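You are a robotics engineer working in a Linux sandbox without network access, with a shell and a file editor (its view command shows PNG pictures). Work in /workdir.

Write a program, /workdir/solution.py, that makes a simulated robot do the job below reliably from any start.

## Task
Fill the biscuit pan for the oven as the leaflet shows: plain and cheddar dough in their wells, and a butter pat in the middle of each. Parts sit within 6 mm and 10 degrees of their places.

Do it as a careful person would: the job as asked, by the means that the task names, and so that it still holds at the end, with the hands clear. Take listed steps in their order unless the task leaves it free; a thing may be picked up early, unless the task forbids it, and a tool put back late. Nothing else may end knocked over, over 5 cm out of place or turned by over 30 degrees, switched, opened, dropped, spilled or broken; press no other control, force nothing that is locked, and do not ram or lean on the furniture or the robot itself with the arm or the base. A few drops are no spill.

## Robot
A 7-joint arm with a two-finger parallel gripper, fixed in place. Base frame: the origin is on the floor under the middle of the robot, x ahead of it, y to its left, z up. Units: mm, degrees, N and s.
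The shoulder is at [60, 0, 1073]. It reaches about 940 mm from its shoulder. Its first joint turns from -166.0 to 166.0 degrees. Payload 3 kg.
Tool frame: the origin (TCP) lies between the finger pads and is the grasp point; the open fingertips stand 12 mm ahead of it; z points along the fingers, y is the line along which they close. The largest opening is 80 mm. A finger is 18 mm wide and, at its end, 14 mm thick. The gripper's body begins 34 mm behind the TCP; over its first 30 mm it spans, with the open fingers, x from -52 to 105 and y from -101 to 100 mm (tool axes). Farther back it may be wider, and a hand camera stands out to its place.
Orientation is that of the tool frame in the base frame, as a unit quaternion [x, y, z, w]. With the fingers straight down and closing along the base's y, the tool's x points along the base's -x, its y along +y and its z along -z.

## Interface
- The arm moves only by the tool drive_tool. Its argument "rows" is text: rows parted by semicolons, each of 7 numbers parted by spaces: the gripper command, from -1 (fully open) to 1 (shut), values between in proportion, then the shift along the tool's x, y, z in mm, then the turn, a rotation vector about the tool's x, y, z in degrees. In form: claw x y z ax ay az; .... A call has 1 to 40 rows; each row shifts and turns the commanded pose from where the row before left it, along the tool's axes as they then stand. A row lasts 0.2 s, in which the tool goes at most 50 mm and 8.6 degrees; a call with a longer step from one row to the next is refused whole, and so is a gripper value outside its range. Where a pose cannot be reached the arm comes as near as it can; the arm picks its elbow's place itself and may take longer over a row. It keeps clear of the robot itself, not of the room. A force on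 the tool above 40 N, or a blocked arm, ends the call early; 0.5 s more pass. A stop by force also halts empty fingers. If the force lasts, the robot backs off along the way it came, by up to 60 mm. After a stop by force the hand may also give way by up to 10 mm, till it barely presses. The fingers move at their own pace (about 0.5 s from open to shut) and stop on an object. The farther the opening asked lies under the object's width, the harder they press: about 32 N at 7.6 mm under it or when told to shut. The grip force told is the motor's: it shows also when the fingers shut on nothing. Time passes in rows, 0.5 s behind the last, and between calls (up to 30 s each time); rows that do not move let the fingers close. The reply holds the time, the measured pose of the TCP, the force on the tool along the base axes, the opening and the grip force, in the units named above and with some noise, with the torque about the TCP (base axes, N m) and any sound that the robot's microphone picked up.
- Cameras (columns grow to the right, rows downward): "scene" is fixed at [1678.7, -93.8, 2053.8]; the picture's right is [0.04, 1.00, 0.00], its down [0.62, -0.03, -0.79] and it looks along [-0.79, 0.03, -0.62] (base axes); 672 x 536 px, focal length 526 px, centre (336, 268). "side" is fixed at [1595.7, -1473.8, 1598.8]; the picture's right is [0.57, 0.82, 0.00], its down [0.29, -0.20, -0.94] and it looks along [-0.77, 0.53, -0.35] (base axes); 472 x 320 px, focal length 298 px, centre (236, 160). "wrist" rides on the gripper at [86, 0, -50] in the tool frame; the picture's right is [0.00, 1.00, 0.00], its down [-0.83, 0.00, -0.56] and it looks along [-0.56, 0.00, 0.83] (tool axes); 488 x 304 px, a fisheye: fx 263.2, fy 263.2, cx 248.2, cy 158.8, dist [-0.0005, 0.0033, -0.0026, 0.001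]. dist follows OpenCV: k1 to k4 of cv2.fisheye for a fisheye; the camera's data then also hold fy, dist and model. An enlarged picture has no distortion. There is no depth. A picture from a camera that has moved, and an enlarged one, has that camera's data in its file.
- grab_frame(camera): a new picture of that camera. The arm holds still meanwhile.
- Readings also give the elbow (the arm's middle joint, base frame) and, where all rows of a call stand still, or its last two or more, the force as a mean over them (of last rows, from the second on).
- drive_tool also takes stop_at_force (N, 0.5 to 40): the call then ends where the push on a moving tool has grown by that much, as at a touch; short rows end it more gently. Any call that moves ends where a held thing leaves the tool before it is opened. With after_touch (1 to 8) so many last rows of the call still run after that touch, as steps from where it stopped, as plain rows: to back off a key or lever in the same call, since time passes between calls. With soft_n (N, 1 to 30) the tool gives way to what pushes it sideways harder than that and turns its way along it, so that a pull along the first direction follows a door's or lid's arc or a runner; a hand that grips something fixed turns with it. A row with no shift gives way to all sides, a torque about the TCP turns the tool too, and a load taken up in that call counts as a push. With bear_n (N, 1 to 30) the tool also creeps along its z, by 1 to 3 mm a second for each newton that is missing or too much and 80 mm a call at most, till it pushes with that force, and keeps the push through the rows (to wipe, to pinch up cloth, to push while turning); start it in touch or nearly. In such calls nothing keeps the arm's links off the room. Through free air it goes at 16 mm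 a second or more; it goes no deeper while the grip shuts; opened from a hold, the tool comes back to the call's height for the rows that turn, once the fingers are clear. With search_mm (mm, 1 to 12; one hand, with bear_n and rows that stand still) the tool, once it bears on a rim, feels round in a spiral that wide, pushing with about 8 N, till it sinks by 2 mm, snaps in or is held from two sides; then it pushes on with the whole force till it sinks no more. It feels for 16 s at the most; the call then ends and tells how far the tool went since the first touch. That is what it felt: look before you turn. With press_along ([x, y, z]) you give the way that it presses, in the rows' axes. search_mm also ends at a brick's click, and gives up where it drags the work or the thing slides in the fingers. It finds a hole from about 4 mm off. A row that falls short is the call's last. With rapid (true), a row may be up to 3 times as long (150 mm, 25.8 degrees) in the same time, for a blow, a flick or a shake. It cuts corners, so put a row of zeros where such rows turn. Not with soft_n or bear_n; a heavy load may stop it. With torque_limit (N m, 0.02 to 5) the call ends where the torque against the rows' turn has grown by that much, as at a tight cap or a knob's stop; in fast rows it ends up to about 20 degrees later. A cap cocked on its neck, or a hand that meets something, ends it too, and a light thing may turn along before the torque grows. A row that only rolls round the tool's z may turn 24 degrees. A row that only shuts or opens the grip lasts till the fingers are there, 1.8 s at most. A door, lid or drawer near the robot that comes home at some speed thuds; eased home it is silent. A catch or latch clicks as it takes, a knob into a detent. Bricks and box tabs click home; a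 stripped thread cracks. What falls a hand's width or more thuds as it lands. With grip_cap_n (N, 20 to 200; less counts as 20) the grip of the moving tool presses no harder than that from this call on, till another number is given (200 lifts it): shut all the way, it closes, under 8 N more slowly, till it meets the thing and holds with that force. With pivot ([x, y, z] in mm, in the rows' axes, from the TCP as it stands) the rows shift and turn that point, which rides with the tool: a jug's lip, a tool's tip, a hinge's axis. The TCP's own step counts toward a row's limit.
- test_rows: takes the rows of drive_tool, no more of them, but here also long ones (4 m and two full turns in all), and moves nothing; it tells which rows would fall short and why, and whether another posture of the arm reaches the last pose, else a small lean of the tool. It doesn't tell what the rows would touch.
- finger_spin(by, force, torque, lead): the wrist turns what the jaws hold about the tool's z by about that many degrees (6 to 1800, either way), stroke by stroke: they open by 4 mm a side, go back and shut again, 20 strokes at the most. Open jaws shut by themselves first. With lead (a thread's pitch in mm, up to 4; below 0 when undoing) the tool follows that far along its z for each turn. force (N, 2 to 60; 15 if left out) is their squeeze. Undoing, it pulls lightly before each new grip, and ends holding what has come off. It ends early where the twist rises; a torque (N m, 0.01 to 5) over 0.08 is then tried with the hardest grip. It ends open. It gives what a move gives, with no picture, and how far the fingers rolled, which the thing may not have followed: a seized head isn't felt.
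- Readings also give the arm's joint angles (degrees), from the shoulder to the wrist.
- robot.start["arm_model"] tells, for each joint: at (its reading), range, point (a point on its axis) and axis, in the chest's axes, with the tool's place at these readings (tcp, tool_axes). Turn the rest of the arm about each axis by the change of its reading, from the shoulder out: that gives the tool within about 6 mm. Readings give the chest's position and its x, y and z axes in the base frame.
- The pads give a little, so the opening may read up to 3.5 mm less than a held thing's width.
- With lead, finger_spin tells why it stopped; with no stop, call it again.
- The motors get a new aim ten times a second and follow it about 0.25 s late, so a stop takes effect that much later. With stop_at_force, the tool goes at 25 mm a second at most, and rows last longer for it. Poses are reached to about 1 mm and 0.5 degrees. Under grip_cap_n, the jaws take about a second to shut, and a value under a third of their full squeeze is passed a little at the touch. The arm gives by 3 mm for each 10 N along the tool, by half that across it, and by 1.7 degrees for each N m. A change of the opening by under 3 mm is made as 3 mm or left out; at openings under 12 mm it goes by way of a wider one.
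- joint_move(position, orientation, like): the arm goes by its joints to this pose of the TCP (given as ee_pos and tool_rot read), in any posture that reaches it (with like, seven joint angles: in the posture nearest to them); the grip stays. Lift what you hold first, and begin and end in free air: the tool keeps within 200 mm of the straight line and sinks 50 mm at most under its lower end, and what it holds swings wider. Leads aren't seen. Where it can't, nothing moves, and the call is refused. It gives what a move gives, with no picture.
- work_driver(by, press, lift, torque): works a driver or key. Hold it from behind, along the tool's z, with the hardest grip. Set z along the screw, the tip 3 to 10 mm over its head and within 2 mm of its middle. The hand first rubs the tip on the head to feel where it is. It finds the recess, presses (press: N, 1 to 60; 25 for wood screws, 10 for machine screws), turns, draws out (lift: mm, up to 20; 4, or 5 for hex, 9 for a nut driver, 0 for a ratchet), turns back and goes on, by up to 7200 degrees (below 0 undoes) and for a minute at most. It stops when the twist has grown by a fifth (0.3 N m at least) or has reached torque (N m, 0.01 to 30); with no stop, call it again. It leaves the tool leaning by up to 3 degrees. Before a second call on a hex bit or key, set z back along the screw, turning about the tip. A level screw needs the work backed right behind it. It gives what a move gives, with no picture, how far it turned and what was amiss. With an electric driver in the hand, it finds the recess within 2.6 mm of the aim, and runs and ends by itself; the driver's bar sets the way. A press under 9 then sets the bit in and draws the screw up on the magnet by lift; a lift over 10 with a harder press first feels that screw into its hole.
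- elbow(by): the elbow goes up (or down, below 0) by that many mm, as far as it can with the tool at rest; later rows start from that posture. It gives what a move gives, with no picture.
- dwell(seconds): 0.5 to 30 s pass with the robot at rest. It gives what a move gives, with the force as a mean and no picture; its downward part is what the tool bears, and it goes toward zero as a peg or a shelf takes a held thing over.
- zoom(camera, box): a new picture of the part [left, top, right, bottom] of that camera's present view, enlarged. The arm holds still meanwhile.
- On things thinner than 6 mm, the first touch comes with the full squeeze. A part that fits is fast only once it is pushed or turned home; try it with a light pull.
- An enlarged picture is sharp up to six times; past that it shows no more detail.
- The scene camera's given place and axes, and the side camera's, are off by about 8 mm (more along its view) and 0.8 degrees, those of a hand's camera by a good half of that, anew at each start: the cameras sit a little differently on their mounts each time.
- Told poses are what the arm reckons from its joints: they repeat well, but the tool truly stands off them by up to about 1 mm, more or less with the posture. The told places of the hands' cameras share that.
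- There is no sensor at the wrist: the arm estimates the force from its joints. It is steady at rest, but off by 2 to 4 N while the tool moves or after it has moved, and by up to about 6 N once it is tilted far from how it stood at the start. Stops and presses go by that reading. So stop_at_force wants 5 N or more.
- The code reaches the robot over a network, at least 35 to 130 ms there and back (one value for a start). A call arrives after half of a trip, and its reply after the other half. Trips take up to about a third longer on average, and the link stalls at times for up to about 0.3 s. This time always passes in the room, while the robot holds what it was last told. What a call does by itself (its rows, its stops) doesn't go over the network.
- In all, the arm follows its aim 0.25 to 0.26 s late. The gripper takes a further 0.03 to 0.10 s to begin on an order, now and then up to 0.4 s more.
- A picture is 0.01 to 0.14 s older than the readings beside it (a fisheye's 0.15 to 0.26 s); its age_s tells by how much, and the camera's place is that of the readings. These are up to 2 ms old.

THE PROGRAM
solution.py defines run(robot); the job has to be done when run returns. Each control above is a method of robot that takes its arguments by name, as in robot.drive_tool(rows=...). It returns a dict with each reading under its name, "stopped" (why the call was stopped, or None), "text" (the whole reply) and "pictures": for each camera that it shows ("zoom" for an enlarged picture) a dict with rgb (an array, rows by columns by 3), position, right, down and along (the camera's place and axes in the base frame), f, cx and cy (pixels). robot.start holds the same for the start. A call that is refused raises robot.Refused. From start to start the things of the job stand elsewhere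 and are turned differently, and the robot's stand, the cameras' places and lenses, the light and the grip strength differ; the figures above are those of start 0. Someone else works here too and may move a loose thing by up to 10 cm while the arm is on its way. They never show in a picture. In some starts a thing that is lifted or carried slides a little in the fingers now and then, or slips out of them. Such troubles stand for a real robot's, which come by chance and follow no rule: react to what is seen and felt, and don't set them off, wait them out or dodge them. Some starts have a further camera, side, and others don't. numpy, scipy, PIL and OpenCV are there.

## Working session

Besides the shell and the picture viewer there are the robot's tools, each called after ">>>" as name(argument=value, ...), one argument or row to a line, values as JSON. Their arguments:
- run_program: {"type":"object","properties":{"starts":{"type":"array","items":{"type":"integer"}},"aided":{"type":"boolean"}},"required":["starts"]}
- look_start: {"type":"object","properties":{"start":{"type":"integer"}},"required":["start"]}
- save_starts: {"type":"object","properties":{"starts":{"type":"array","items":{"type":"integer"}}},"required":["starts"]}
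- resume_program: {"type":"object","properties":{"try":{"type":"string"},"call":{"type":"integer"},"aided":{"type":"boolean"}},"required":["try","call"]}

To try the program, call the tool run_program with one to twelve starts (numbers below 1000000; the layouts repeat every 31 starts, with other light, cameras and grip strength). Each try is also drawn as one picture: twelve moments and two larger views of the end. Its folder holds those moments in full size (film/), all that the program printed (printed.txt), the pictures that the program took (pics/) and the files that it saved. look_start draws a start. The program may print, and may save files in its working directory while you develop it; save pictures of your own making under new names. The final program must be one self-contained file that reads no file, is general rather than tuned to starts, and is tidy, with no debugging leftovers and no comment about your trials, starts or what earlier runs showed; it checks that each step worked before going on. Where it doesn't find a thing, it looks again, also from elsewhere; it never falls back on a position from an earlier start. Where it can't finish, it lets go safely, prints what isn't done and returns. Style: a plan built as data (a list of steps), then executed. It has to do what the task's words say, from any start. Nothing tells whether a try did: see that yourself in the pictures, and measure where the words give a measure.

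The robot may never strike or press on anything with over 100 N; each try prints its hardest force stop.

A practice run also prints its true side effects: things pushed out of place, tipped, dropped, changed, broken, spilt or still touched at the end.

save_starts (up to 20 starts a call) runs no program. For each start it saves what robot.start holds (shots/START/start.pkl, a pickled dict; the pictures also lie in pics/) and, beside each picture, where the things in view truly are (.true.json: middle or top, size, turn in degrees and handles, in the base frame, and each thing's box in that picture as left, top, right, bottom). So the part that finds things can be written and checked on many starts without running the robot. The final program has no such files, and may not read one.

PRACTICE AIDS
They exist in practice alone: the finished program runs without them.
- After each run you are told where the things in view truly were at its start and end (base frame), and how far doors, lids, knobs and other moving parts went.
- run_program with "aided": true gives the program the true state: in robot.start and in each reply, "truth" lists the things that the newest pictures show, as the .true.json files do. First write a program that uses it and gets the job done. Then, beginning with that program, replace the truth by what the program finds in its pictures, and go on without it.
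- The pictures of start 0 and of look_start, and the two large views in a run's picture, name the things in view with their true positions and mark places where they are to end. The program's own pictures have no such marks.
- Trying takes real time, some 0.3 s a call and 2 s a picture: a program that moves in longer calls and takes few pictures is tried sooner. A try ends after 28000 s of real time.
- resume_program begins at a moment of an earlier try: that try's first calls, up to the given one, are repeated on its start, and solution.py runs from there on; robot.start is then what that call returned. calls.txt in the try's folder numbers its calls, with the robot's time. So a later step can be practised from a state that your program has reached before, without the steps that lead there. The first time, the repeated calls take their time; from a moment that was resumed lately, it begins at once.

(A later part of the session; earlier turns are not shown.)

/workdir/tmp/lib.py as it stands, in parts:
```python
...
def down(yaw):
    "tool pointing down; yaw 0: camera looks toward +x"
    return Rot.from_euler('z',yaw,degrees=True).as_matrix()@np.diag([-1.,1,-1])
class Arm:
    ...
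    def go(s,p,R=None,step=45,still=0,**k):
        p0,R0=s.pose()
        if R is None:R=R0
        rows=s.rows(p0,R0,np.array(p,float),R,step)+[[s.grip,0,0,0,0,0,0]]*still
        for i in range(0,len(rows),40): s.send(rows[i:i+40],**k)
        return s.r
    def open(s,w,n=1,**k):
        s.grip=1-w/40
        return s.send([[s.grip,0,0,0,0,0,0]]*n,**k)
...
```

>>> resume_program(
  try="016_start41",
  call=52,
  aided=true,
)

```text
start 41: the program ran to its end; ended at 70 s after 16 calls; force stops 0; side effects: none; picture: runs/019_start41/film.png
truly, at the start (base frame, mm): cast iron biscuit pan middle [520.0, 404.0, 748.0], turned 0.0 degrees; plain dough round middle [763.0, 222.0, 761.0], turned -98.0 degrees; butter pat middle [360.0, 368.0, 746.0], turned 50.0 degrees; plain dough round middle [708.0, 357.0, 762.0], turned 92.0 degrees; butter pat middle [311.0, 439.0, 753.0], turned 176.0 degrees; cheddar dough round middle [780.0, 309.0, 762.0], turned -82.0 degrees; butter pat middle [373.0, 488.0, 753.0], turned -1.0 degrees; plain dough round middle [785.0, 479.0, 762.0], turned -32.0 degrees; butter pat middle [317.0, 515.0, 753.0], turned 2.0 degrees; cheddar dough round middle [693.0, 238.0, 762.0], turned 175.0 degrees; butter pat middle [373.0, 542.0, 753.0], turned -3.0 degrees; plain dough round middle [700.0, 439.0, 762.0], turned 68.0 degrees; butter pat middle [289.0, 568.0, 752.0], turned 69.0 degrees; cheddar dough round middle [739.0, 574.0, 760.0], turned -79.0 degrees; butter pat middle [373.0, 596.0, 753.0], turned -4.0 degrees; butter slab middle [345.0, 515.0, 743.0], turned 0.0 degrees
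truly, at the end (base frame, mm): cast iron biscuit pan middle [520.0, 404.0, 748.0], turned 0.0 degrees; plain dough round middle [763.0, 222.0, 761.0], turned -98.0 degrees; butter pat middle [360.0, 368.0, 746.0], turned 50.0 degrees; plain dough round middle [708.0, 357.0, 762.0], turned 92.0 degrees; cheddar dough round middle [780.0, 309.0, 762.0], turned -82.0 degrees; butter pat middle [373.0, 488.0, 753.0], turned -1.0 degrees; plain dough round middle [785.0, 479.0, 762.0], turned -32.0 degrees; cheddar dough round middle [693.0, 238.0, 762.0], turned 175.0 degrees; plain dough round middle [700.0, 439.0, 762.0], turned 68.0 degrees; butter pat middle [289.0, 568.0, 752.0], turned 69.0 degrees; cheddar dough round middle [814.0, 624.0, 754.0], turned -96.0 degrees; pastry board middle [740.0, 396.0, 744.0], turned -2.0 degrees; leaflet middle [586.0, 753.0, 873.0], turned 4.0 degrees; holder plate middle [920.0, 515.0, 763.0], turned 0.0 degrees; cork coaster middle [920.0, 515.0, 746.0], turned 180.0 degrees; blue measuring spoon middle [885.0, 385.0, 745.0], turned -90.0 degrees
dwell 57.9 [697.8, 437.7, 862.2] [-0.3, -0.4, 2.0] [19.8, 57.8, 23.7, 64.0, -22.7, 61.0, -140.4] [([739.0, 574.0, 760.0], 15)]
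step 59.3 [704.0, 509.9, 854.9] [0.3, -0.2, 0.5] [23.5, 60.6, 23.0, 65.1, -27.7, 41.7, -137.7] [([739.0, 574.0, 760.0], 15)]
wait 61.9 [703.9, 509.7, 854.8] [0.0, -0.2, 0.8] [23.5, 60.5, 23.1, 65.2, -27.7, 41.7, -137.7] [([739.0, 574.0, 760.0], 15)]
step 62.8 [705.6, 527.2, 852.8] [0.2, -0.5, 1.3] [24.6, 62.0, 22.6, 64.3, -29.0, 37.0, -136.8] [([774.0, 599.0, 754.0], 0)]
 [([781.0, 604.0, 754.0], 0, -96.0)]
 [([788.0, 608.0, 754.0], 0, -96.0)]
 [([811.0, 623.0, 754.0], 0, -96.0)]
 [([814.0, 624.0, 754.0], 0, -96.0)]
 [([814.0, 624.0, 754.0], 0, -96.0)]
 [([814.0, 624.0, 754.0], 0, -96.0)]
 [([814.0, 624.0, 754.0], 0, -96.0)]
 [([814.0, 624.0, 754.0], 0, -96.0)]
wait 65.3 [705.3, 527.6, 852.9] [0.1, -0.8, 0.5] [24.6, 62.0, 22.7, 64.3, -28.9, 37.0, -136.8] [([814.0, 624.0, 754.0], 0)]
wait 66.9 [705.3, 527.6, 852.9] [0.1, -0.8, 0.6] [24.6, 62.0, 22.7, 64.3, -28.9, 37.0, -136.9] [([814.0, 624.0, 754.0], 0)]
step 67.9 [706.6, 546.1, 850.7] [0.5, -0.3, 1.7] [26.3, 63.9, 21.8, 62.5, -30.4, 32.9, -135.9] [([814.0, 624.0, 754.0], 0)]
wait 69.5 [706.6, 546.0, 850.7] [0.5, -0.3, 1.7] [26.2, 63.9, 21.8, 62.5, -30.4, 32.9, -135.9] [([814.0, 624.0, 754.0], 0)]
```

```bash
cd /workdir; cat tmp/lib.py > solution.py; cat >> solution.py <<'E'
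def run(robot):
    a=Arm(robot)
    T=robot.start['truth']
    pan=[t for t in T if 'pan' in t['name']][0]; y=pan['yaw']
    last={i:t['centre'] for i,t in enumerate(T)}
    def chk(tag):
        for t in a.r['truth']:
            d=min((np.linalg.norm(np.array(t['centre'])-c),i) for i,c in last.items() if T[i]['name']==t['name']) if any(u['name']==t['name'] for u in T) else (0,0)
            if d[0]>1.8:
                print(tag,'t',a.r['t'],'tcp',a.r['ee_pos'],t['name'],last[d[1]],'->',t['centre'],t['yaw'],t['tilt']); last[d[1]]=t['centre']
    a.go([500,300,950],down(110)); a.go([520,320,950],down(190))
    D=[t for t in T if 'dough' in t['name']]
    D.sort(key=lambda t:('ched' in t['name'],math.hypot(t['centre'][0]-60,t['centre'][1])))
    for k,t in enumerate(D):
        c=np.array(t['centre']); az=math.degrees(math.atan2(c[1],c[0]-60)); r=math.hypot(c[0]-60,c[1])
        ln=float(np.clip((r-770)/4,0,25)); ax=np.array([math.sin(math.radians(az)),-math.cos(math.radians(az)),0])
        R=Rot.from_rotvec(ax*ln,degrees=True).as_matrix()@down(az+150)
        a.go(c-R[:,2]*90,R,still=2); a.r=robot.dwell(seconds=1);chk(f'{k}')
        a.go(np.array(pan['centre'])+[0,-44,100],down(190)); chk(f'{k} back')
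    for k,t in enumerate([t for t in T if t['name']=='butter pat']):
        a.go(np.array(t['centre'])+[0,0,80],down(90),still=2); a.r=robot.dwell(seconds=1);chk(f'pat {k}')
        a.go(np.array(pan['centre'])+[0,-44,100],down(90)); chk(f'{k} back')
E
```

```text
(no output)
```

>>> run_program(
  starts=[41,72,103,73],
  aided=true,
)

```text
start 41: the program ran to its end; ended at 91 s after 44 calls; force stops 0; side effects: none; picture: runs/020_start41/film.png
truly, at the start (base frame, mm): cast iron biscuit pan middle [520.0, 404.0, 748.0], turned 0.0 degrees; plain dough round middle [763.0, 222.0, 761.0], turned -98.0 degrees; butter pat middle [360.0, 368.0, 746.0], turned 50.0 degrees; plain dough round middle [708.0, 357.0, 762.0], turned 92.0 degrees; butter pat middle [311.0, 439.0, 753.0], turned 176.0 degrees; cheddar dough round middle [780.0, 309.0, 762.0], turned -82.0 degrees; butter pat middle [373.0, 488.0, 753.0], turned -1.0 degrees; plain dough round middle [785.0, 479.0, 762.0], turned -32.0 degrees; butter pat middle [317.0, 515.0, 753.0], turned 2.0 degrees; cheddar dough round middle [693.0, 238.0, 762.0], turned 175.0 degrees; butter pat middle [373.0, 542.0, 753.0], turned -3.0 degrees; plain dough round middle [700.0, 439.0, 762.0], turned 68.0 degrees; butter pat middle [289.0, 568.0, 752.0], turned 69.0 degrees; cheddar dough round middle [739.0, 574.0, 760.0], turned -79.0 degrees; butter pat middle [373.0, 596.0, 753.0], turned -4.0 degrees; butter slab middle [345.0, 515.0, 743.0], turned 0.0 degrees
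truly, at the end (base frame, mm): cast iron biscuit pan middle [520.0, 404.0, 748.0], turned 0.0 degrees; plain dough round middle [763.0, 222.0, 761.0], turned -98.0 degrees; butter pat middle [360.0, 368.0, 746.0], turned 50.0 degrees; plain dough round middle [708.0, 357.0, 762.0], turned 92.0 degrees; butter pat middle [311.0, 439.0, 753.0], turned 176.0 degrees; cheddar dough round middle [780.0, 309.0, 762.0], turned -82.0 degrees; butter pat middle [373.0, 488.0, 753.0], turned -1.0 degrees; plain dough round middle [785.0, 479.0, 762.0], turned -32.0 degrees; butter pat middle [317.0, 515.0, 753.0], turned 2.0 degrees; cheddar dough round middle [693.0, 238.0, 762.0], turned 175.0 degrees; butter pat middle [373.0, 542.0, 753.0], turned -3.0 degrees; plain dough round middle [700.0, 439.0, 762.0], turned 68.0 degrees; butter pat middle [289.0, 568.0, 752.0], turned 69.0 degrees; cheddar dough round middle [739.0, 574.0, 760.0], turned -79.0 degrees; butter pat middle [373.0, 596.0, 753.0], turned -4.0 degrees; pastry board middle [740.0, 396.0, 744.0], turned -2.0 degrees

start 72: the program ran to its end; ended at 91 s after 44 calls; force stops 0; side effects: none; picture: runs/020_start72/film.png
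truly, at the start (base frame, mm): cast iron biscuit pan middle [520.0, 405.0, 748.0], turned 0.0 degrees; plain dough round middle [763.0, 222.0, 761.0], turned -98.0 degrees; butter pat middle [360.0, 368.0, 746.0], turned 50.0 degrees; plain dough round middle [708.0, 357.0, 762.0], turned 92.0 degrees; butter pat middle [311.0, 439.0, 753.0], turned 176.0 degrees; cheddar dough round middle [780.0, 310.0, 762.0], turned -82.0 degrees; butter pat middle [373.0, 488.0, 753.0], turned -1.0 degrees; plain dough round middle [785.0, 480.0, 762.0], turned -32.0 degrees; butter pat middle [317.0, 515.0, 753.0], turned 2.0 degrees; cheddar dough round middle [692.0, 239.0, 762.0], turned 175.0 degrees; butter pat middle [373.0, 542.0, 753.0], turned -3.0 degrees; plain dough round middle [699.0, 440.0, 762.0], turned 68.0 degrees; butter pat middle [289.0, 568.0, 752.0], turned 69.0 degrees; cheddar dough round middle [739.0, 574.0, 760.0], turned -79.0 degrees; butter pat middle [373.0, 596.0, 753.0], turned -4.0 degrees
truly, at the end (base frame, mm): cast iron biscuit pan middle [520.0, 405.0, 748.0], turned 0.0 degrees; plain dough round middle [763.0, 222.0, 761.0], turned -98.0 degrees; butter pat middle [360.0, 368.0, 746.0], turned 50.0 degrees; plain dough round middle [708.0, 357.0, 762.0], turned 92.0 degrees; butter pat middle [311.0, 439.0, 753.0], turned 176.0 degrees; cheddar dough round middle [780.0, 310.0, 762.0], turned -82.0 degrees; butter pat middle [373.0, 488.0, 753.0], turned -1.0 degrees; plain dough round middle [785.0, 480.0, 762.0], turned -32.0 degrees; butter pat middle [317.0, 515.0, 753.0], turned 2.0 degrees; cheddar dough round middle [692.0, 239.0, 762.0], turned 175.0 degrees; plain dough round middle [699.0, 440.0, 762.0], turned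 68.0 degrees; butter pat middle [289.0, 568.0, 752.0], turned 69.0 degrees; cheddar dough round middle [739.0, 574.0, 760.0], turned -79.0 degrees; butter pat middle [373.0, 596.0, 753.0], turned -4.0 degrees; pastry board middle [740.0, 396.0, 744.0], turned -2.0 degrees; butter slab middle [345.0, 515.0, 743.0], turned 0.0 degrees

start 103: the program ran to its end; ended at 86 s after 44 calls; force stops 0; side effects: none; picture: runs/020_start103/film.png
truly, at the start (base frame, mm): cast iron biscuit pan middle [520.0, 405.0, 748.0], turned 0.0 degrees; plain dough round middle [763.0, 222.0, 761.0], turned -98.0 degrees; butter pat middle [360.0, 368.0, 746.0], turned 50.0 degrees; plain dough round middle [708.0, 357.0, 762.0], turned 92.0 degrees; butter pat middle [311.0, 439.0, 753.0], turned 176.0 degrees; cheddar dough round middle [780.0, 310.0, 762.0], turned -82.0 degrees; butter pat middle [373.0, 488.0, 753.0], turned -1.0 degrees; plain dough round middle [785.0, 480.0, 762.0], turned -32.0 degrees; butter pat middle [317.0, 515.0, 753.0], turned 2.0 degrees; cheddar dough round middle [692.0, 239.0, 762.0], turned 175.0 degrees; butter pat middle [373.0, 542.0, 753.0], turned -3.0 degrees; plain dough round middle [699.0, 440.0, 762.0], turned 68.0 degrees; butter pat middle [289.0, 568.0, 752.0], turned 69.0 degrees; cheddar dough round middle [739.0, 574.0, 760.0], turned -79.0 degrees; butter pat middle [373.0, 596.0, 753.0], turned -4.0 degrees; butter slab middle [345.0, 515.0, 743.0], turned 0.0 degrees
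truly, at the end (base frame, mm): cast iron biscuit pan middle [520.0, 405.0, 748.0], turned 0.0 degrees; plain dough round middle [763.0, 222.0, 761.0], turned -98.0 degrees; butter pat middle [360.0, 368.0, 746.0], turned 50.0 degrees; plain dough round middle [708.0, 357.0, 762.0], turned 92.0 degrees; butter pat middle [311.0, 439.0, 753.0], turned 176.0 degrees; cheddar dough round middle [780.0, 310.0, 762.0], turned -82.0 degrees; butter pat middle [373.0, 488.0, 753.0], turned -1.0 degrees; plain dough round middle [785.0, 480.0, 762.0], turned -32.0 degrees; butter pat middle [317.0, 515.0, 753.0], turned 2.0 degrees; cheddar dough round middle [692.0, 239.0, 762.0], turned 175.0 degrees; butter pat middle [373.0, 542.0, 753.0], turned -3.0 degrees; plain dough round middle [699.0, 440.0, 762.0], turned 68.0 degrees; butter pat middle [289.0, 568.0, 752.0], turned 69.0 degrees; cheddar dough round middle [739.0, 574.0, 760.0], turned -79.0 degrees; butter pat middle [373.0, 596.0, 753.0], turned -4.0 degrees; pastry board middle [740.0, 396.0, 744.0], turned -2.0 degrees

start 73: the program ran to its end; ended at 93 s after 44 calls; force stops 0; side effects: none; picture: runs/020_start73/film.png
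truly, at the start (base frame, mm): cast iron biscuit pan middle [520.0, 354.0, 748.0], turned 0.0 degrees; plain dough round middle [693.0, 216.0, 762.0], turned -179.0 degrees; butter pat middle [348.0, 367.0, 753.0], turned 164.0 degrees; plain dough round middle [775.0, 344.0, 762.0], turned -129.0 degrees; butter pat middle [303.0, 404.0, 753.0], turned 0.0 degrees; cheddar dough round middle [781.0, 192.0, 762.0], turned -114.0 degrees; butter pat middle [359.0, 430.0, 753.0], turned -2.0 degrees; plain dough round middle [774.0, 429.0, 762.0], turned -29.0 degrees; butter pat middle [303.0, 458.0, 753.0], turned 1.0 degrees; cheddar dough round middle [692.0, 301.0, 762.0], turned 21.0 degrees; butter pat middle [360.0, 484.0, 753.0], turned -3.0 degrees; plain dough round middle [690.0, 386.0, 762.0], turned 71.0 degrees; butter pat middle [317.0, 528.0, 753.0], turned 53.0 degrees; cheddar dough round middle [766.0, 527.0, 759.0], turned 159.0 degrees; butter pat middle [395.0, 553.0, 750.0], turned 12.0 degrees; butter slab middle [331.0, 457.0, 743.0], turned -1.0 degrees
truly, at the end (base frame, mm): cast iron biscuit pan middle [520.0, 354.0, 748.0], turned 0.0 degrees; plain dough round middle [693.0, 216.0, 762.0], turned -179.0 degrees; butter pat middle [348.0, 367.0, 753.0], turned 164.0 degrees; plain dough round middle [775.0, 344.0, 762.0], turned -129.0 degrees; butter pat middle [303.0, 404.0, 753.0], turned 0.0 degrees; cheddar dough round middle [781.0, 192.0, 762.0], turned -114.0 degrees; butter pat middle [359.0, 430.0, 753.0], turned -2.0 degrees; plain dough round middle [774.0, 429.0, 762.0], turned -29.0 degrees; butter pat middle [303.0, 458.0, 753.0], turned 1.0 degrees; cheddar dough round middle [692.0, 301.0, 762.0], turned 21.0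 degrees; butter pat middle [360.0, 484.0, 753.0], turned -3.0 degrees; plain dough round middle [690.0, 386.0, 762.0], turned 71.0 degrees; butter pat middle [317.0, 528.0, 753.0], turned 53.0 degrees; cheddar dough round middle [766.0, 527.0, 759.0], turned 159.0 degrees; butter pat middle [395.0, 553.0, 750.0], turned 12.0 degrees; pastry board middle [733.0, 344.0, 744.0], turned 1.0 degrees
```

```bash
mkdir -p /workdir/src && cd /workdir && cat > src/a_base.py <<'E'
"""Fill the biscuit pan: plain dough, then cheddar dough, then a butter pat on each.

Lengths are in mm, angles in degrees; a pose is a 4 x 4 matrix in the robot's base frame.
"""
from dataclasses import dataclass, field
from itertools import product

import cv2
import numpy as np
from scipy import ndimage
from scipy.spatial.transform import Rotation

# ---------------------------------------------------------------- the workplace

TABLE = 740.0
PAN_RADIUS, PAN_HEIGHT, PAN_FLOOR = 106.0, 17.0, 5.0
WELL_RADIUS, WELL_PITCH = 31.5, 68.0
# The pan's frame lies on the table under the middle well, with x along the handle.
HANDLE = np.array([[108.0, 15.0], [132.0, 11.0], [183.0, 14.0]])  # (x, half width)
HANDLE_TIP = 195.0

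# ---------------------------------------------------------------- poses


def pose(position=(0, 0, 0), turn=(0, 0, 0)):
    """The pose at a position, turned by a rotation vector."""
    matrix = np.eye(4)
    matrix[:3, :3] = cv2.Rodrigues(np.radians(np.asarray(turn, float)))[0]
    matrix[:3, 3] = position
    return matrix


def apply(matrix, points):
    return np.asarray(points, float) @ matrix[:3, :3].T + matrix[:3, 3]


def inverse(matrix):
    return np.linalg.inv(matrix)


def shifted(matrix, by):
    return pose(by) @ matrix


def turn_of(matrix):
    return Rotation.from_matrix(matrix[:3, :3]).as_rotvec(degrees=True)


def tilt_of(matrix):
    return np.degrees(np.arccos(np.clip(matrix[2, 2], -1, 1)))


def bearing(vector):
    return np.degrees(np.arctan2(vector[1], vector[0]))


def direction(angle):
    """Level unit vector(s) with that bearing."""
    angle = np.radians(angle)
    return np.stack([np.cos(angle), np.sin(angle), 0 * angle], -1)


def wrap(angle, period=360):
    return (angle + period / 2) % period - period / 2


def norm(vectors):
    return np.linalg.norm(vectors, axis=-1)


def apart(first, second):
    """Level distance between two poses."""
    return norm(first[:2, 3] - second[:2, 3])


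E
cat > src/b_view.py <<'E'
# ---------------------------------------------------------------- pictures

# What the hand hides from its camera, as boxes in the tool frame: (low corner, high corner).
# A finger's y is counted from its pad.
FINGER = [((-9.3, 0, -6), (9.3, 14.5, 12)), ((-10.5, 4, -15), (10.5, 21, -6)),
          ((-10.5, 8, -36), (10.5, 27, -15))]
BODY = [((-20, -101, -112), (20, 101, -34)), ((-52, -18, -84), (-20, 18, -45)),
        ((70, -22, -84), (111, 22, -47)), ((-45, -45, -160), (45, 45, -108))]


def corners(box):
    return np.array(list(product(*zip(*box))), float)


class View:
    """A picture with its camera; `camera` has x to the right, y down and z along the view."""

    def __init__(self, picture, tool=None, opening=0.0):
        self.picture = picture
        self.told = np.eye(4)
        self.told[:3] = np.column_stack([picture[k] for k in ("right", "down", "along", "position")])
        self.camera = self.told
        self.tool, self.opening = tool, opening
        rgb = cv2.GaussianBlur(picture["rgb"].astype(np.float32), (0, 0), 0.7)
        self.rgb = rgb
        red, green, blue = np.log(rgb + 6).transpose(2, 0, 1)
        self.colour = np.dstack([(red + green) / 2, red - green, blue - green])
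        self.open = np.ones(rgb.shape[:2], np.uint8)

    def correct(self, mount):
        """Take the camera's true seat on the hand into account, and mask out the fingers."""
        self.camera = self.told @ mount
        self.open[:] = 1
        for box, side in product(FINGER, (-1, 1)):
            points = (corners(box) + [0, self.opening / 2, 0]) * [1, side, 1]
            points += 2.0 * np.sign(points - points.mean(0))
            pixels = np.clip(self.project(apply(self.tool, points)), -5000, 5000)
            cv2.fillConvexPoly(self.open, cv2.convexHull(pixels.astype(np.int32)), 0)
        return self

    @property
    def eye(self):
        return self.camera[:3, 3]

    def project(self, points, camera=None):
        camera = self.camera if camera is None else camera
        local = (np.asarray(points, float) - camera[:3, 3]) @ camera[:3, :3]
        across, depth = local[..., :2], local[..., 2:]
        if self.picture.get("model") == "fisheye":
            radius = norm(across)[..., None] + 1e-9
            angle = np.minimum(np.arctan2(radius, depth), 1.4)
            bend = np.polyval([*self.picture["dist"][::-1], 1], angle ** 2)
            flat = across * angle * bend / radius
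        else:
            flat = across / np.maximum(depth, 1e-3)
        return flat * self.picture["f"] + [self.picture["cx"] - 0.5, self.picture["cy"] - 0.5]

    def sample(self, image, pixels, blank=np.nan):
        """The image's values at these pixels; blank outside it and behind the fingers."""
        grid = np.clip(pixels, -9999, 9999).astype(np.float32).reshape(len(pixels), -1, 2)
        values = cv2.remap(image, grid, None, cv2.INTER_LINEAR, borderMode=cv2.BORDER_REPLICATE)
        values[cv2.remap(self.open, grid, None, cv2.INTER_NEAREST) == 0] = blank
        return values.reshape(pixels.shape[:-1] + image.shape[2:])

    def at(self, points, image=None):
        return self.sample(self.colour if image is None else image, self.project(points))

    def pixels_per_mm(self, point):
        return self.picture["f"] / norm(point - self.eye)


def grid(middle, half, step, height):
    """Points of a level square, rows along y and columns along x."""
    ticks = np.arange(-half, half + step / 2, step)
    x, y = np.meshgrid(middle[0] + ticks, middle[1] + ticks)
    return np.dstack([x, y, np.full_like(x, height)])


def ring(inner, outer):
    """A filter kernel that averages over a ring (radii in cells)."""
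    ticks = np.arange(-int(outer), int(outer) + 1)
    radius = np.hypot(*np.meshgrid(ticks, ticks))
    inside = ((radius >= inner) & (radius <= outer)).astype(np.float32)
    return inside / inside.sum()


def average(image, kernel, least=0.5):
    """Filter an image with gaps; blank where less than that share of the kernel is filled."""
    share = cv2.filter2D(np.isfinite(image).astype(np.float32), -1, kernel, borderType=0)
    total = cv2.filter2D(np.nan_to_num(image).astype(np.float32), -1, kernel, borderType=0)
    return np.where(share >= least, total / np.maximum(share, 1e-6), np.nan)


def peaks(score, spacing, least):
    """Cells of the local maxima, best first."""
    score = np.nan_to_num(score, nan=-9.0)
    found = np.argwhere((score == ndimage.maximum_filter(score, spacing)) & (score >= least))
    return sorted(map(tuple, found), key=lambda cell: -score[cell])


E
cat > src/c_fit.py <<'E'
# ---------------------------------------------------------------- fitting shapes to edges


def circle(radius, height, count, middle=(0, 0, 0)):
    """Points, tangents and outward normals of a level circle."""
    angles = (np.arange(count) + 0.5) * 360 / count
    outward = direction(angles)
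    return radius * outward + [0, 0, height] + middle, direction(angles + 90), outward


def faces(eye, points, normals):
    """Cosine between the normals and the way to the eye."""
    way = eye - points
    return (way * normals).sum(-1) / norm(way)


class Pan:
    """Outline of the pan, to be found as a step from dark to light."""

    def edges(self, eye):
        points, tangents, outward = circle(PAN_RADIUS, PAN_HEIGHT, 150)
        keep = points[:, 0] < PAN_RADIUS - 3
        x = np.linspace(114, 180, 16)
        for side in (-1, 1):
            edge = np.column_stack([x, side * np.interp(x, *HANDLE.T), 0 * x + PAN_HEIGHT])
            points = np.vstack([points, edge])
            tangents = np.vstack([tangents, np.tile([-side, 0, 0], (len(x), 1))])
            outward = np.vstack([outward, np.tile([0, side, 0], (len(x), 1))])
            keep = np.append(keep, np.ones(len(x), bool))
        keep &= faces(eye, points, outward) < 0.03
        return points[keep], tangents[keep]

    def contrast(self, step):
        return step[..., 0]


@dataclass
class Marks:
    """Where edge points of a shape were found in a view."""
    view: View
    points: np.ndarray
    normals: np.ndarray
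    pixels: np.ndarray
    weights: np.ndarray
    scale: float

    def misses(self, where, camera=None):
        """How far, in mm, the shape's edges lie off the marks."""
        shown = self.view.project(apply(where, self.points), camera)
        return ((shown - self.pixels) * self.normals).sum(-1) / self.scale


def mark_edges(view, shape, where, reach, hidden=None):
    """Look for each edge point of the shape within `reach` mm of where it should show."""
    points, tangents = shape.edges(apply(inverse(where), view.eye))
    placed = apply(where, points)
    pixels = view.project(placed)
    along = view.project(apply(where, points + 0.1 * tangents)) - pixels
    along /= norm(along)[:, None] + 1e-9
    normals = along[:, ::-1] * [-1, 1]
    scale = view.pixels_per_mm(where[:3, 3])
    step = max(0.5, 0.15 * scale)
    margin = 5
    count = int(max(reach * scale, 1.5) / step) + margin
    offsets = np.arange(-count, count + 1) * step
    strips = (pixels[:, None, None] + offsets[:, None, None] * normals[:, None, None]
              + 2 * step * np.arange(-2, 3)[:, None] * along[:, None, None])
    profiles = view.sample(view.colour, strips).mean(2)
    change = ndimage.gaussian_filter1d(profiles, 1.3, axis=1, order=1, truncate=3)
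    strength = shape.contrast(change * 5)[:, margin - 1:1 - margin]
    offsets = offsets[margin - 1:1 - margin]
    seen = np.isfinite(strength).all(1)
    if hidden is not None:
        seen &= ~hidden(view, placed)
    strength = strength[seen]
    before, middle, after = strength[:, :-2], strength[:, 1:-1], strength[:, 2:]
    ridge = np.where((middle >= before) & (middle > after), middle, 0)
    best = (np.minimum(ridge, 0.5 + 0.1 * ridge) * (1 - 0.4 * (offsets[1:-1] / offsets[-1]) ** 2)).argmax(1)
    rows = np.arange(len(best))
    before, middle, after = before[rows, best], middle[rows, best], after[rows, best]
    between = np.clip((after - before) / (2 * np.maximum(2 * middle - before - after, 1e-6)), -1, 1)
    found = pixels[seen] + (offsets[1:-1][best] + between * step)[:, None] * normals[seen]
    weights = np.clip((ridge[rows, best] - 0.04) / 0.1, 0, 1)
    return Marks(view, points[seen], normals[seen], found, weights, scale)


def solve(misses, weights, spread, start, tolerance):
    """Robust Gauss-Newton steps on `misses`; `spread` is how far each unknown may plausibly go."""
    x = np.array(start, float)
    for _ in range(4):
        now = misses(x)
        slope = np.column_stack([(misses(x + 0.01 * unit) - now) / 0.01 for unit in np.eye(len(x))])
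        trust = weights / (1 + (now / tolerance) ** 2) ** 2
        prior = 1 / np.square(spread)
        x -= np.linalg.solve(slope.T @ (slope * trust[:, None]) + np.diag(prior),
                             slope.T @ (trust * now) + prior * x)
    return x


def support(marks, where, tolerance):
    """The share of the visible edge points that were found where they belong."""
    hits = np.concatenate([(abs(m.misses(where)) < max(tolerance, 0.8 / m.scale)) * m.weights for m in marks])
    return hits.mean() if len(hits) >= 12 else 0.0


def calibrate(views, pan):
    """Fit the pan's place together with the seat of the hand camera; returns both and the support."""
    def unpack(x):
        return pan @ pose([*x[:2], 0], [0, 0, x[2]]), pose(x[3:6], x[6:])

    x = np.zeros(9)
    for reach in (14, 8, 4, 2, 2):
        where, mount = unpack(x)
        marks = [mark_edges(view.correct(mount), Pan(), where, reach) for view in views]

        def misses(x):
            where, mount = unpack(x)
            return np.concatenate([m.misses(where, m.view.told @ mount) for m in marks])

        weights = np.concatenate([m.weights for m in marks])
        x = solve(misses, weights, [50, 50, 20, 4, 4, 6, 0.5, 0.5, 0.5], x, reach / 2)
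    where, mount = unpack(x)
    for view in views:
        view.correct(mount)
    return where, mount, support(marks, where, 1.2)


def spot_pan(view, middle, half):
    """Search a square of the table for a dark disc with a handle; returns (score, pose)."""
    step = 5.0
    points = grid(middle, half, step, TABLE + PAN_HEIGHT)
    light = view.at(points)[..., 0]
    contrast = average(light, ring(116 / step, 135 / step), 0.4) - average(light, ring(0, 96 / step))
    best = (0.0, None)
    for cell in peaks(contrast, 15, 0.4)[:6]:
        angles = np.arange(0, 360, 2.0)
        rays = view.at(points[cell] + np.arange(0, 200, step)[:, None, None] * direction(angles))[..., 0]
        dark = rays < np.nanmedian(rays[:19]) + contrast[cell] / 2
        light_ring = np.isfinite(rays[24]) & ~dark[24]
        rim = (dark[16:19].all(0) & light_ring).mean()
        handle = ndimage.uniform_filter1d(dark[25:37].mean(0), 5, mode="wrap")
        handle -= ndimage.uniform_filter1d(dark[25:37].mean(0), 21, mode="wrap")
        score = rim * min(1.0, handle.max() / 0.45)
        if score > best[0]:
            best = (score, pose([*points[cell][:2], TABLE], [0, 0, angles[handle.argmax()]]))
    return best


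E
cat > tmp/dev.py <<'E'
import glob,pickle,json,sys,time,os
import warnings; warnings.filterwarnings('ignore')
exec(''.join(open(f).read() for f in sorted(glob.glob('/workdir/src/*.py'))))
np.set_printoptions(precision=2,suppress=True,linewidth=170)
def tool_of(pos,rot):
    T=np.eye(4); T[:3,:3]=Rotation.from_quat(rot).as_matrix(); T[:3,3]=pos; return T
def true_pan(T):
    p=[t for t in T if 'pan' in t['name']][0]
    return pose([*p['centre'][:2],TABLE],[0,0,p['yaw']+90])@pose([-44.5,0,0])
def load(f):
    L=pickle.load(open(f,'rb'))
    for l in L:
        l['view']=View(l['cam'],tool_of(l['pos'],l['rot']),l['width'])
    return L
LOGS=sorted(glob.glob('/workdir/runs/01[456]_*/log.pkl'))
def shot(i):
    s=pickle.load(open(f'/workdir/shots/{i}/start.pkl','rb'))
    return s,json.load(open(f'/workdir/shots/{i}/pics/000_scene.true.json'))['things']
E
cat > tmp/t1.py <<'E'
exec(open('/workdir/tmp/dev.py').read())
for i in range(31):
    s,T=shot(i); P=true_pan(T); out=[]
    for k,p in s['pictures'].items():
        v=View(p,tool_of(s['ee_pos'],s['tool_rot']),80)
        if k=='wrist': v.correct(np.eye(4))
        sc,Q=spot_pan(v,[60,0],950)
        out.append(f"{k} {sc:.2f} "+('' if Q is None else f"{apart(P,Q):.0f}mm {turn_of(inverse(P)@Q)[2]:.0f}d"))
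    print(i,' | '.join(out))
for f in LOGS:
    L=load(f); P=true_pan(L[0]['truth']); V=[l['view'] for l in L if l['tag'][0]=='v']
    Q=spot_pan(V[0].correct(np.eye(4)),P[:2,3]+13,150)[1]
    W,M,sup=calibrate(V,Q)
    r=[(lambda m:np.median(m.misses(W)[m.weights>.9]))(mark_edges(v,Pan(),W,2)) for v in V]
    print(f[-16:-8],(W-P)[:2,3],turn_of(inverse(P)@W)[2].round(2),M[:3,3],turn_of(M),round(sup,2),np.array(r))
E
python3 tmp/t1.py
```

```text
0 scene 0.96 7mm 0d | wrist 0.71 4mm 0d | side 0.95 15mm 2d
1 scene 0.97 36mm 0d | wrist 0.96 11mm 0d | side 0.27 1047mm 112d
2 scene 0.96 18mm 0d | wrist 0.95 11mm 0d | side 0.96 14mm 0d
3 scene 0.97 35mm 0d | wrist 0.67 29mm 0d | side 0.97 29mm 2d
4 scene 0.97 22mm 3d | wrist 0.61 7mm 1d | side 0.91 12mm 1d
5 scene 0.97 22mm 0d | wrist 0.92 7mm 0d | side 0.97 51mm 0d
6 scene 0.96 11mm 3d | wrist 0.18 262mm -109d | side 0.96 16mm 1d
7 scene 0.96 10mm 2d | wrist 0.90 14mm -2d | side 0.96 22mm -2d
8 scene 0.96 12mm -2d | wrist 0.83 7mm 0d | side 0.80 14mm -2d
9 scene 0.95 54mm 0d | wrist 0.84 18mm -2d | side 0.73 50mm -2d
10 scene 0.97 20mm 0d | wrist 0.71 21mm -2d | side 0.96 5mm -2d
11 scene 0.97 35mm 0d | wrist 0.96 7mm -2d | side 0.95 7mm 0d
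12 scene 0.96 12mm 2d | wrist 0.95 7mm -2d | side 0.93 30mm 2d
13 scene 0.97 25mm 1d | wrist 0.97 13mm 1d | side 0.96 28mm -1d
14 scene 0.97 4mm 0d | wrist 0.96 6mm 0d | side 0.96 7mm 2d
15 scene 0.96 18mm 0d | wrist 0.88 9mm 0d | side 0.95 21mm 0d
16 scene 0.97 70mm 0d | wrist 0.78 0mm -2d | side 0.97 12mm 0d
17 scene 0.93 39mm 0d | wrist 0.53 5mm 2d | side 0.94 35mm 0d
18 scene 0.96 43mm 2d | wrist 0.96 12mm 0d | side 0.93 39mm 0d
19 scene 0.97 18mm 0d | wrist 0.53 11mm -4d | side 0.73 16mm -2d
20 scene 0.96 20mm 0d | wrist 0.36 36mm -6d | side 0.87 20mm 2d
21 scene 0.96 25mm 2d | wrist 0.93 7mm 0d | side 0.95 26mm 2d
22 scene 0.96 44mm 1d | wrist 0.82 9mm 3d | side 0.93 8mm -1d
23 scene 0.97 12mm -2d | wrist 0.93 10mm -2d | side 0.97 46mm 2d
24 scene 0.96 7mm 0d | wrist 0.74 18mm -2d | side 0.82 29mm 0d
25 scene 0.97 103mm 0d | wrist 0.95 6mm 0d | side 0.90 38mm 0d
26 scene 0.85 29mm 2d | wrist 0.00  | side 0.81 29mm 0d
27 scene 0.96 20mm 0d | wrist 0.95 10mm 2d | side 0.93 11mm 0d
28 scene 0.97 10mm 0d | wrist 0.96 0mm 0d | side 0.72 7mm -2d
29 scene 0.96 35mm -1d | wrist 0.93 11mm -1d | side 0.96 11mm 1d
30 scene 0.96 36mm 2d | wrist 0.59 22mm -2d | side 0.94 16mm 2d
_start31 [-0.25  0.44] 0.15 [0.57 4.19 5.04] [ 0.03  0.1  -0.2 ] 0.99 [ 0.33  0.15 -0.27  0.06 -0.12  0.24  0.15]
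_start33 [ 0.4  -0.82] -0.04 [-4.06  1.27  7.08] [-0.13  0.21  0.12] 0.99 [ 0.57  0.01 -0.18  0.1  -0.16  0.14  0.13]
_start37 [-1.94 -0.31] 0.09 [ 6.06  3.37 -1.82] [-0.16 -0.09 -0.08] 0.99 [ 0.54  0.03 -0.04 -0.07 -0.1   0.14  0.02]
_start40 [0.38 0.49] 0.05 [ 1.52 -2.64  1.73] [-0.33  0.08 -0.31] 1.0 [ 0.39  0.22 -0.1  -0.15 -0.11  0.13  0.01]
_start41 [0.74 0.98] -0.01 [ 1.74  5.33 -0.89] [-0.33  0.02  0.17] 1.0 [ 0.09  0.12 -0.07  0.02 -0.11  0.32  0.15]
_start42 [0.82 0.46] -0.0 [2.32 1.69 0.03] [-0.15  0.1  -1.01] 1.0 [ 0.12  0.04 -0.3   0.15 -0.08  0.13  0.23]
_start44 [-0.34 -1.32] -0.04 [ 4.36  2.32 -4.65] [ 0.06 -0.35  0.05] 0.99 [ 0.39  0.13 -0.21  0.26 -0.26  0.12  0.08]
_start45 [-0.66 -2.09] -0.05 [ 2.91 -0.49 -1.82] [-0.27 -0.55  0.23] 0.99 [ 0.41  0.14 -0.01 -0.19 -0.12  0.14 -0.03]
```

```bash
cd /workdir && python3 - <<'E'
s=open('src/c_fit.py').read()
s=s.replace('''    profiles = view.sample(view.colour, strips).mean(2)
    change = ndimage.gaussian_filter1d(profiles, 1.3, axis=1, order=1, truncate=3)
''','''    profiles = view.sample(view.rgb, strips).mean(2) + 6
    profiles /= profiles.mean(1, keepdims=True)
    change = ndimage.gaussian_filter1d(profiles, 1.3, axis=1, order=1, truncate=3) @ COLOUR
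''')
open('src/c_fit.py','w').write(s)
s=open('src/b_view.py').read()
s=s.replace('''        rgb = cv2.GaussianBlur(picture["rgb"].astype(np.float32), (0, 0), 0.7)
        self.rgb = rgb
        red, green, blue = np.log(rgb + 6).transpose(2, 0, 1)
        self.colour = np.dstack([(red + green) / 2, red - green, blue - green])
        self.open = np.ones(rgb.shape[:2], np.uint8)
''','''        self.rgb = cv2.GaussianBlur(picture["rgb"].astype(np.float32), (0, 0), 0.7)
        self.colour = np.log(self.rgb + 6) @ COLOUR
        self.open = np.ones(self.rgb.shape[:2], np.uint8)
''')
s=s.replace('''

def corners''','''# From the logarithms of red, green and blue to lightness, redness and blueness.
COLOUR = np.array([[0.5, 1, 0], [0.5, -1, -1], [0, 0, 1]], np.float32)


def corners''',1)
open('src/b_view.py','w').write(s)
E
cat > tmp/t2.py <<'E'
exec(open('/workdir/tmp/dev.py').read())
from scipy.optimize import least_squares
class Low(Pan):
    def edges(s,eye):
        p,t,o=circle(PAN_RADIUS,0,150); k=(p[:,0]<100)&(faces(eye,p,o)>.1); return p[k],t[k]
class Wells:
    def edges(s,eye):
        P=[];T=[]
        for c in [np.zeros(3)]+[WELL_PITCH*direction(60.*k) for k in range(6)]:
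            p,t,o=circle(WELL_RADIUS,PAN_HEIGHT,40,c); P.append(p);T.append(t)
        return np.vstack(P),np.vstack(T)
    def contrast(s,st): return st[...,0]*2
D=[]
for f in LOGS:
    L=load(f); P=true_pan(L[0]['truth']); V=[l['view'] for l in L if l['tag'][0]=='v']
    W,M,sup=calibrate(V,P)
    r=[(lambda m:np.median(m.misses(W)[m.weights>.9]))(mark_edges(v,Pan(),W,2)) for v in V]
    lo=[]
    for v in V:
        try: m=mark_edges(v,Low(),W,5); lo.append(np.median(m.misses(W)[m.weights>.9]))
        except Exception: lo.append(np.nan)
    print(f[-16:-8],(W-P)[:2,3],M[:3,3],round(sup,2),np.array(r),np.array(lo))
    D.append((W,M,[mark_edges(v,Pan(),W,2) for v in V],[mark_edges(v,Wells(),W,2) for v in (V[2],V[4])],P))
def res(x,ret=False):
    g=x[:9]; out=[]
    for i,(W,M,ms,ws,P) in enumerate(D):
        y=x[9+9*i:18+9*i]; w=W@pose([*y[:2],0],[0,0,y[2]]); mm=M@pose(y[3:6],y[6:])
        for m in ms:
            p=m.points.copy(); rim=np.hypot(p[:,0],p[:,1])<107; p[rim,:2]*=1+g[0]/106; p[~rim,1]+=np.sign(p[~rim,1])*g[1]
            sh=m.view.project(apply(w,p),m.view.told@mm)+g[2:4]
            out.append((((sh-m.pixels)*m.normals).sum(-1)+g[4])/m.scale*m.weights)
        for m in ws:
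            C=np.array([np.zeros(3)]+[WELL_PITCH*direction(60.*k) for k in range(6)]); c=C[norm(m.points[:,None,:2]-C[None,:,:2]).argmin(1)]
            p=m.points.copy(); p[:,:2]=c[:,:2]*(1+g[5]/68)+(p-c)[:,:2]*(1+g[6]/31.5)
            sh=m.view.project(apply(w,p),m.view.told@mm)+g[2:4]
            out.append((((sh-m.pixels)*m.normals).sum(-1))/m.scale*m.weights*.5)
        out.append(turn_of(mm)/.5*2); out.append((w-P)[:2,3]*2)
    return np.concatenate(out+[g[7:9]])
r=least_squares(res,np.zeros(9+9*len(D)),loss='soft_l1',f_scale=.5)
print('dR,dHandle,dcx,dcy,biaspx,dpitch,dwell',r.x[:7],np.sqrt(np.mean(r.fun**2)))
E
python3 tmp/t2.py
```

```text
_start31 [-0.29  0.53] [0.79 4.   5.99] 1.0 [ 0.15  0.06 -0.17  0.01 -0.12  0.08  0.16] [1.73  nan  nan 4.08  nan  nan 2.31]
_start33 [ 0.35 -0.7 ] [-4.07  1.17  7.77] 1.0 [ 0.31 -0.05 -0.07  0.   -0.13  0.06  0.1 ] [1.76  nan  nan 4.07  nan  nan 2.7 ]
_start37 [-1.88 -0.16] [ 6.13  3.27 -1.01] 1.0 [ 0.33  0.02  0.1  -0.23 -0.13  0.08 -0.03] [1.99  nan  nan 3.97  nan  nan 3.13]
_start40 [0.35 0.55] [ 1.64 -2.69  2.32] 1.0 [ 0.12  0.12 -0.02 -0.2  -0.09  0.07  0.03] [1.98  nan  nan 3.49  nan  nan 2.77]
_start41 [0.73 1.03] [ 1.87  5.17 -0.23] 1.0 [-0.02  0.05 -0.01 -0.03 -0.08  0.18  0.13] [1.7   nan  nan 3.78  nan  nan 2.92]
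_start42 [0.82 0.51] [2.41 1.55 0.6 ] 1.0 [ 0.07  0.   -0.23  0.1  -0.05  0.03  0.22] [1.62  nan  nan 3.14  nan  nan 2.68]
_start44 [-0.32 -1.21] [ 4.47  2.12 -3.68] 1.0 [ 0.17  0.09 -0.1   0.14 -0.27  0.01  0.07] [1.33  nan  nan 3.81  nan  nan 2.7 ]
_start45 [-0.7  -1.99] [ 2.92 -0.56 -1.18] 1.0 [ 0.23  0.07  0.07 -0.29 -0.11  0.09 -0.07] [1.75  nan  nan 3.74  nan  nan 3.26]
dR,dHandle,dcx,dcy,biaspx,dpitch,dwell [-0.02  0.27  0.53  0.   -0.24 -0.01 -0.2 ] 0.29440176639779225
```

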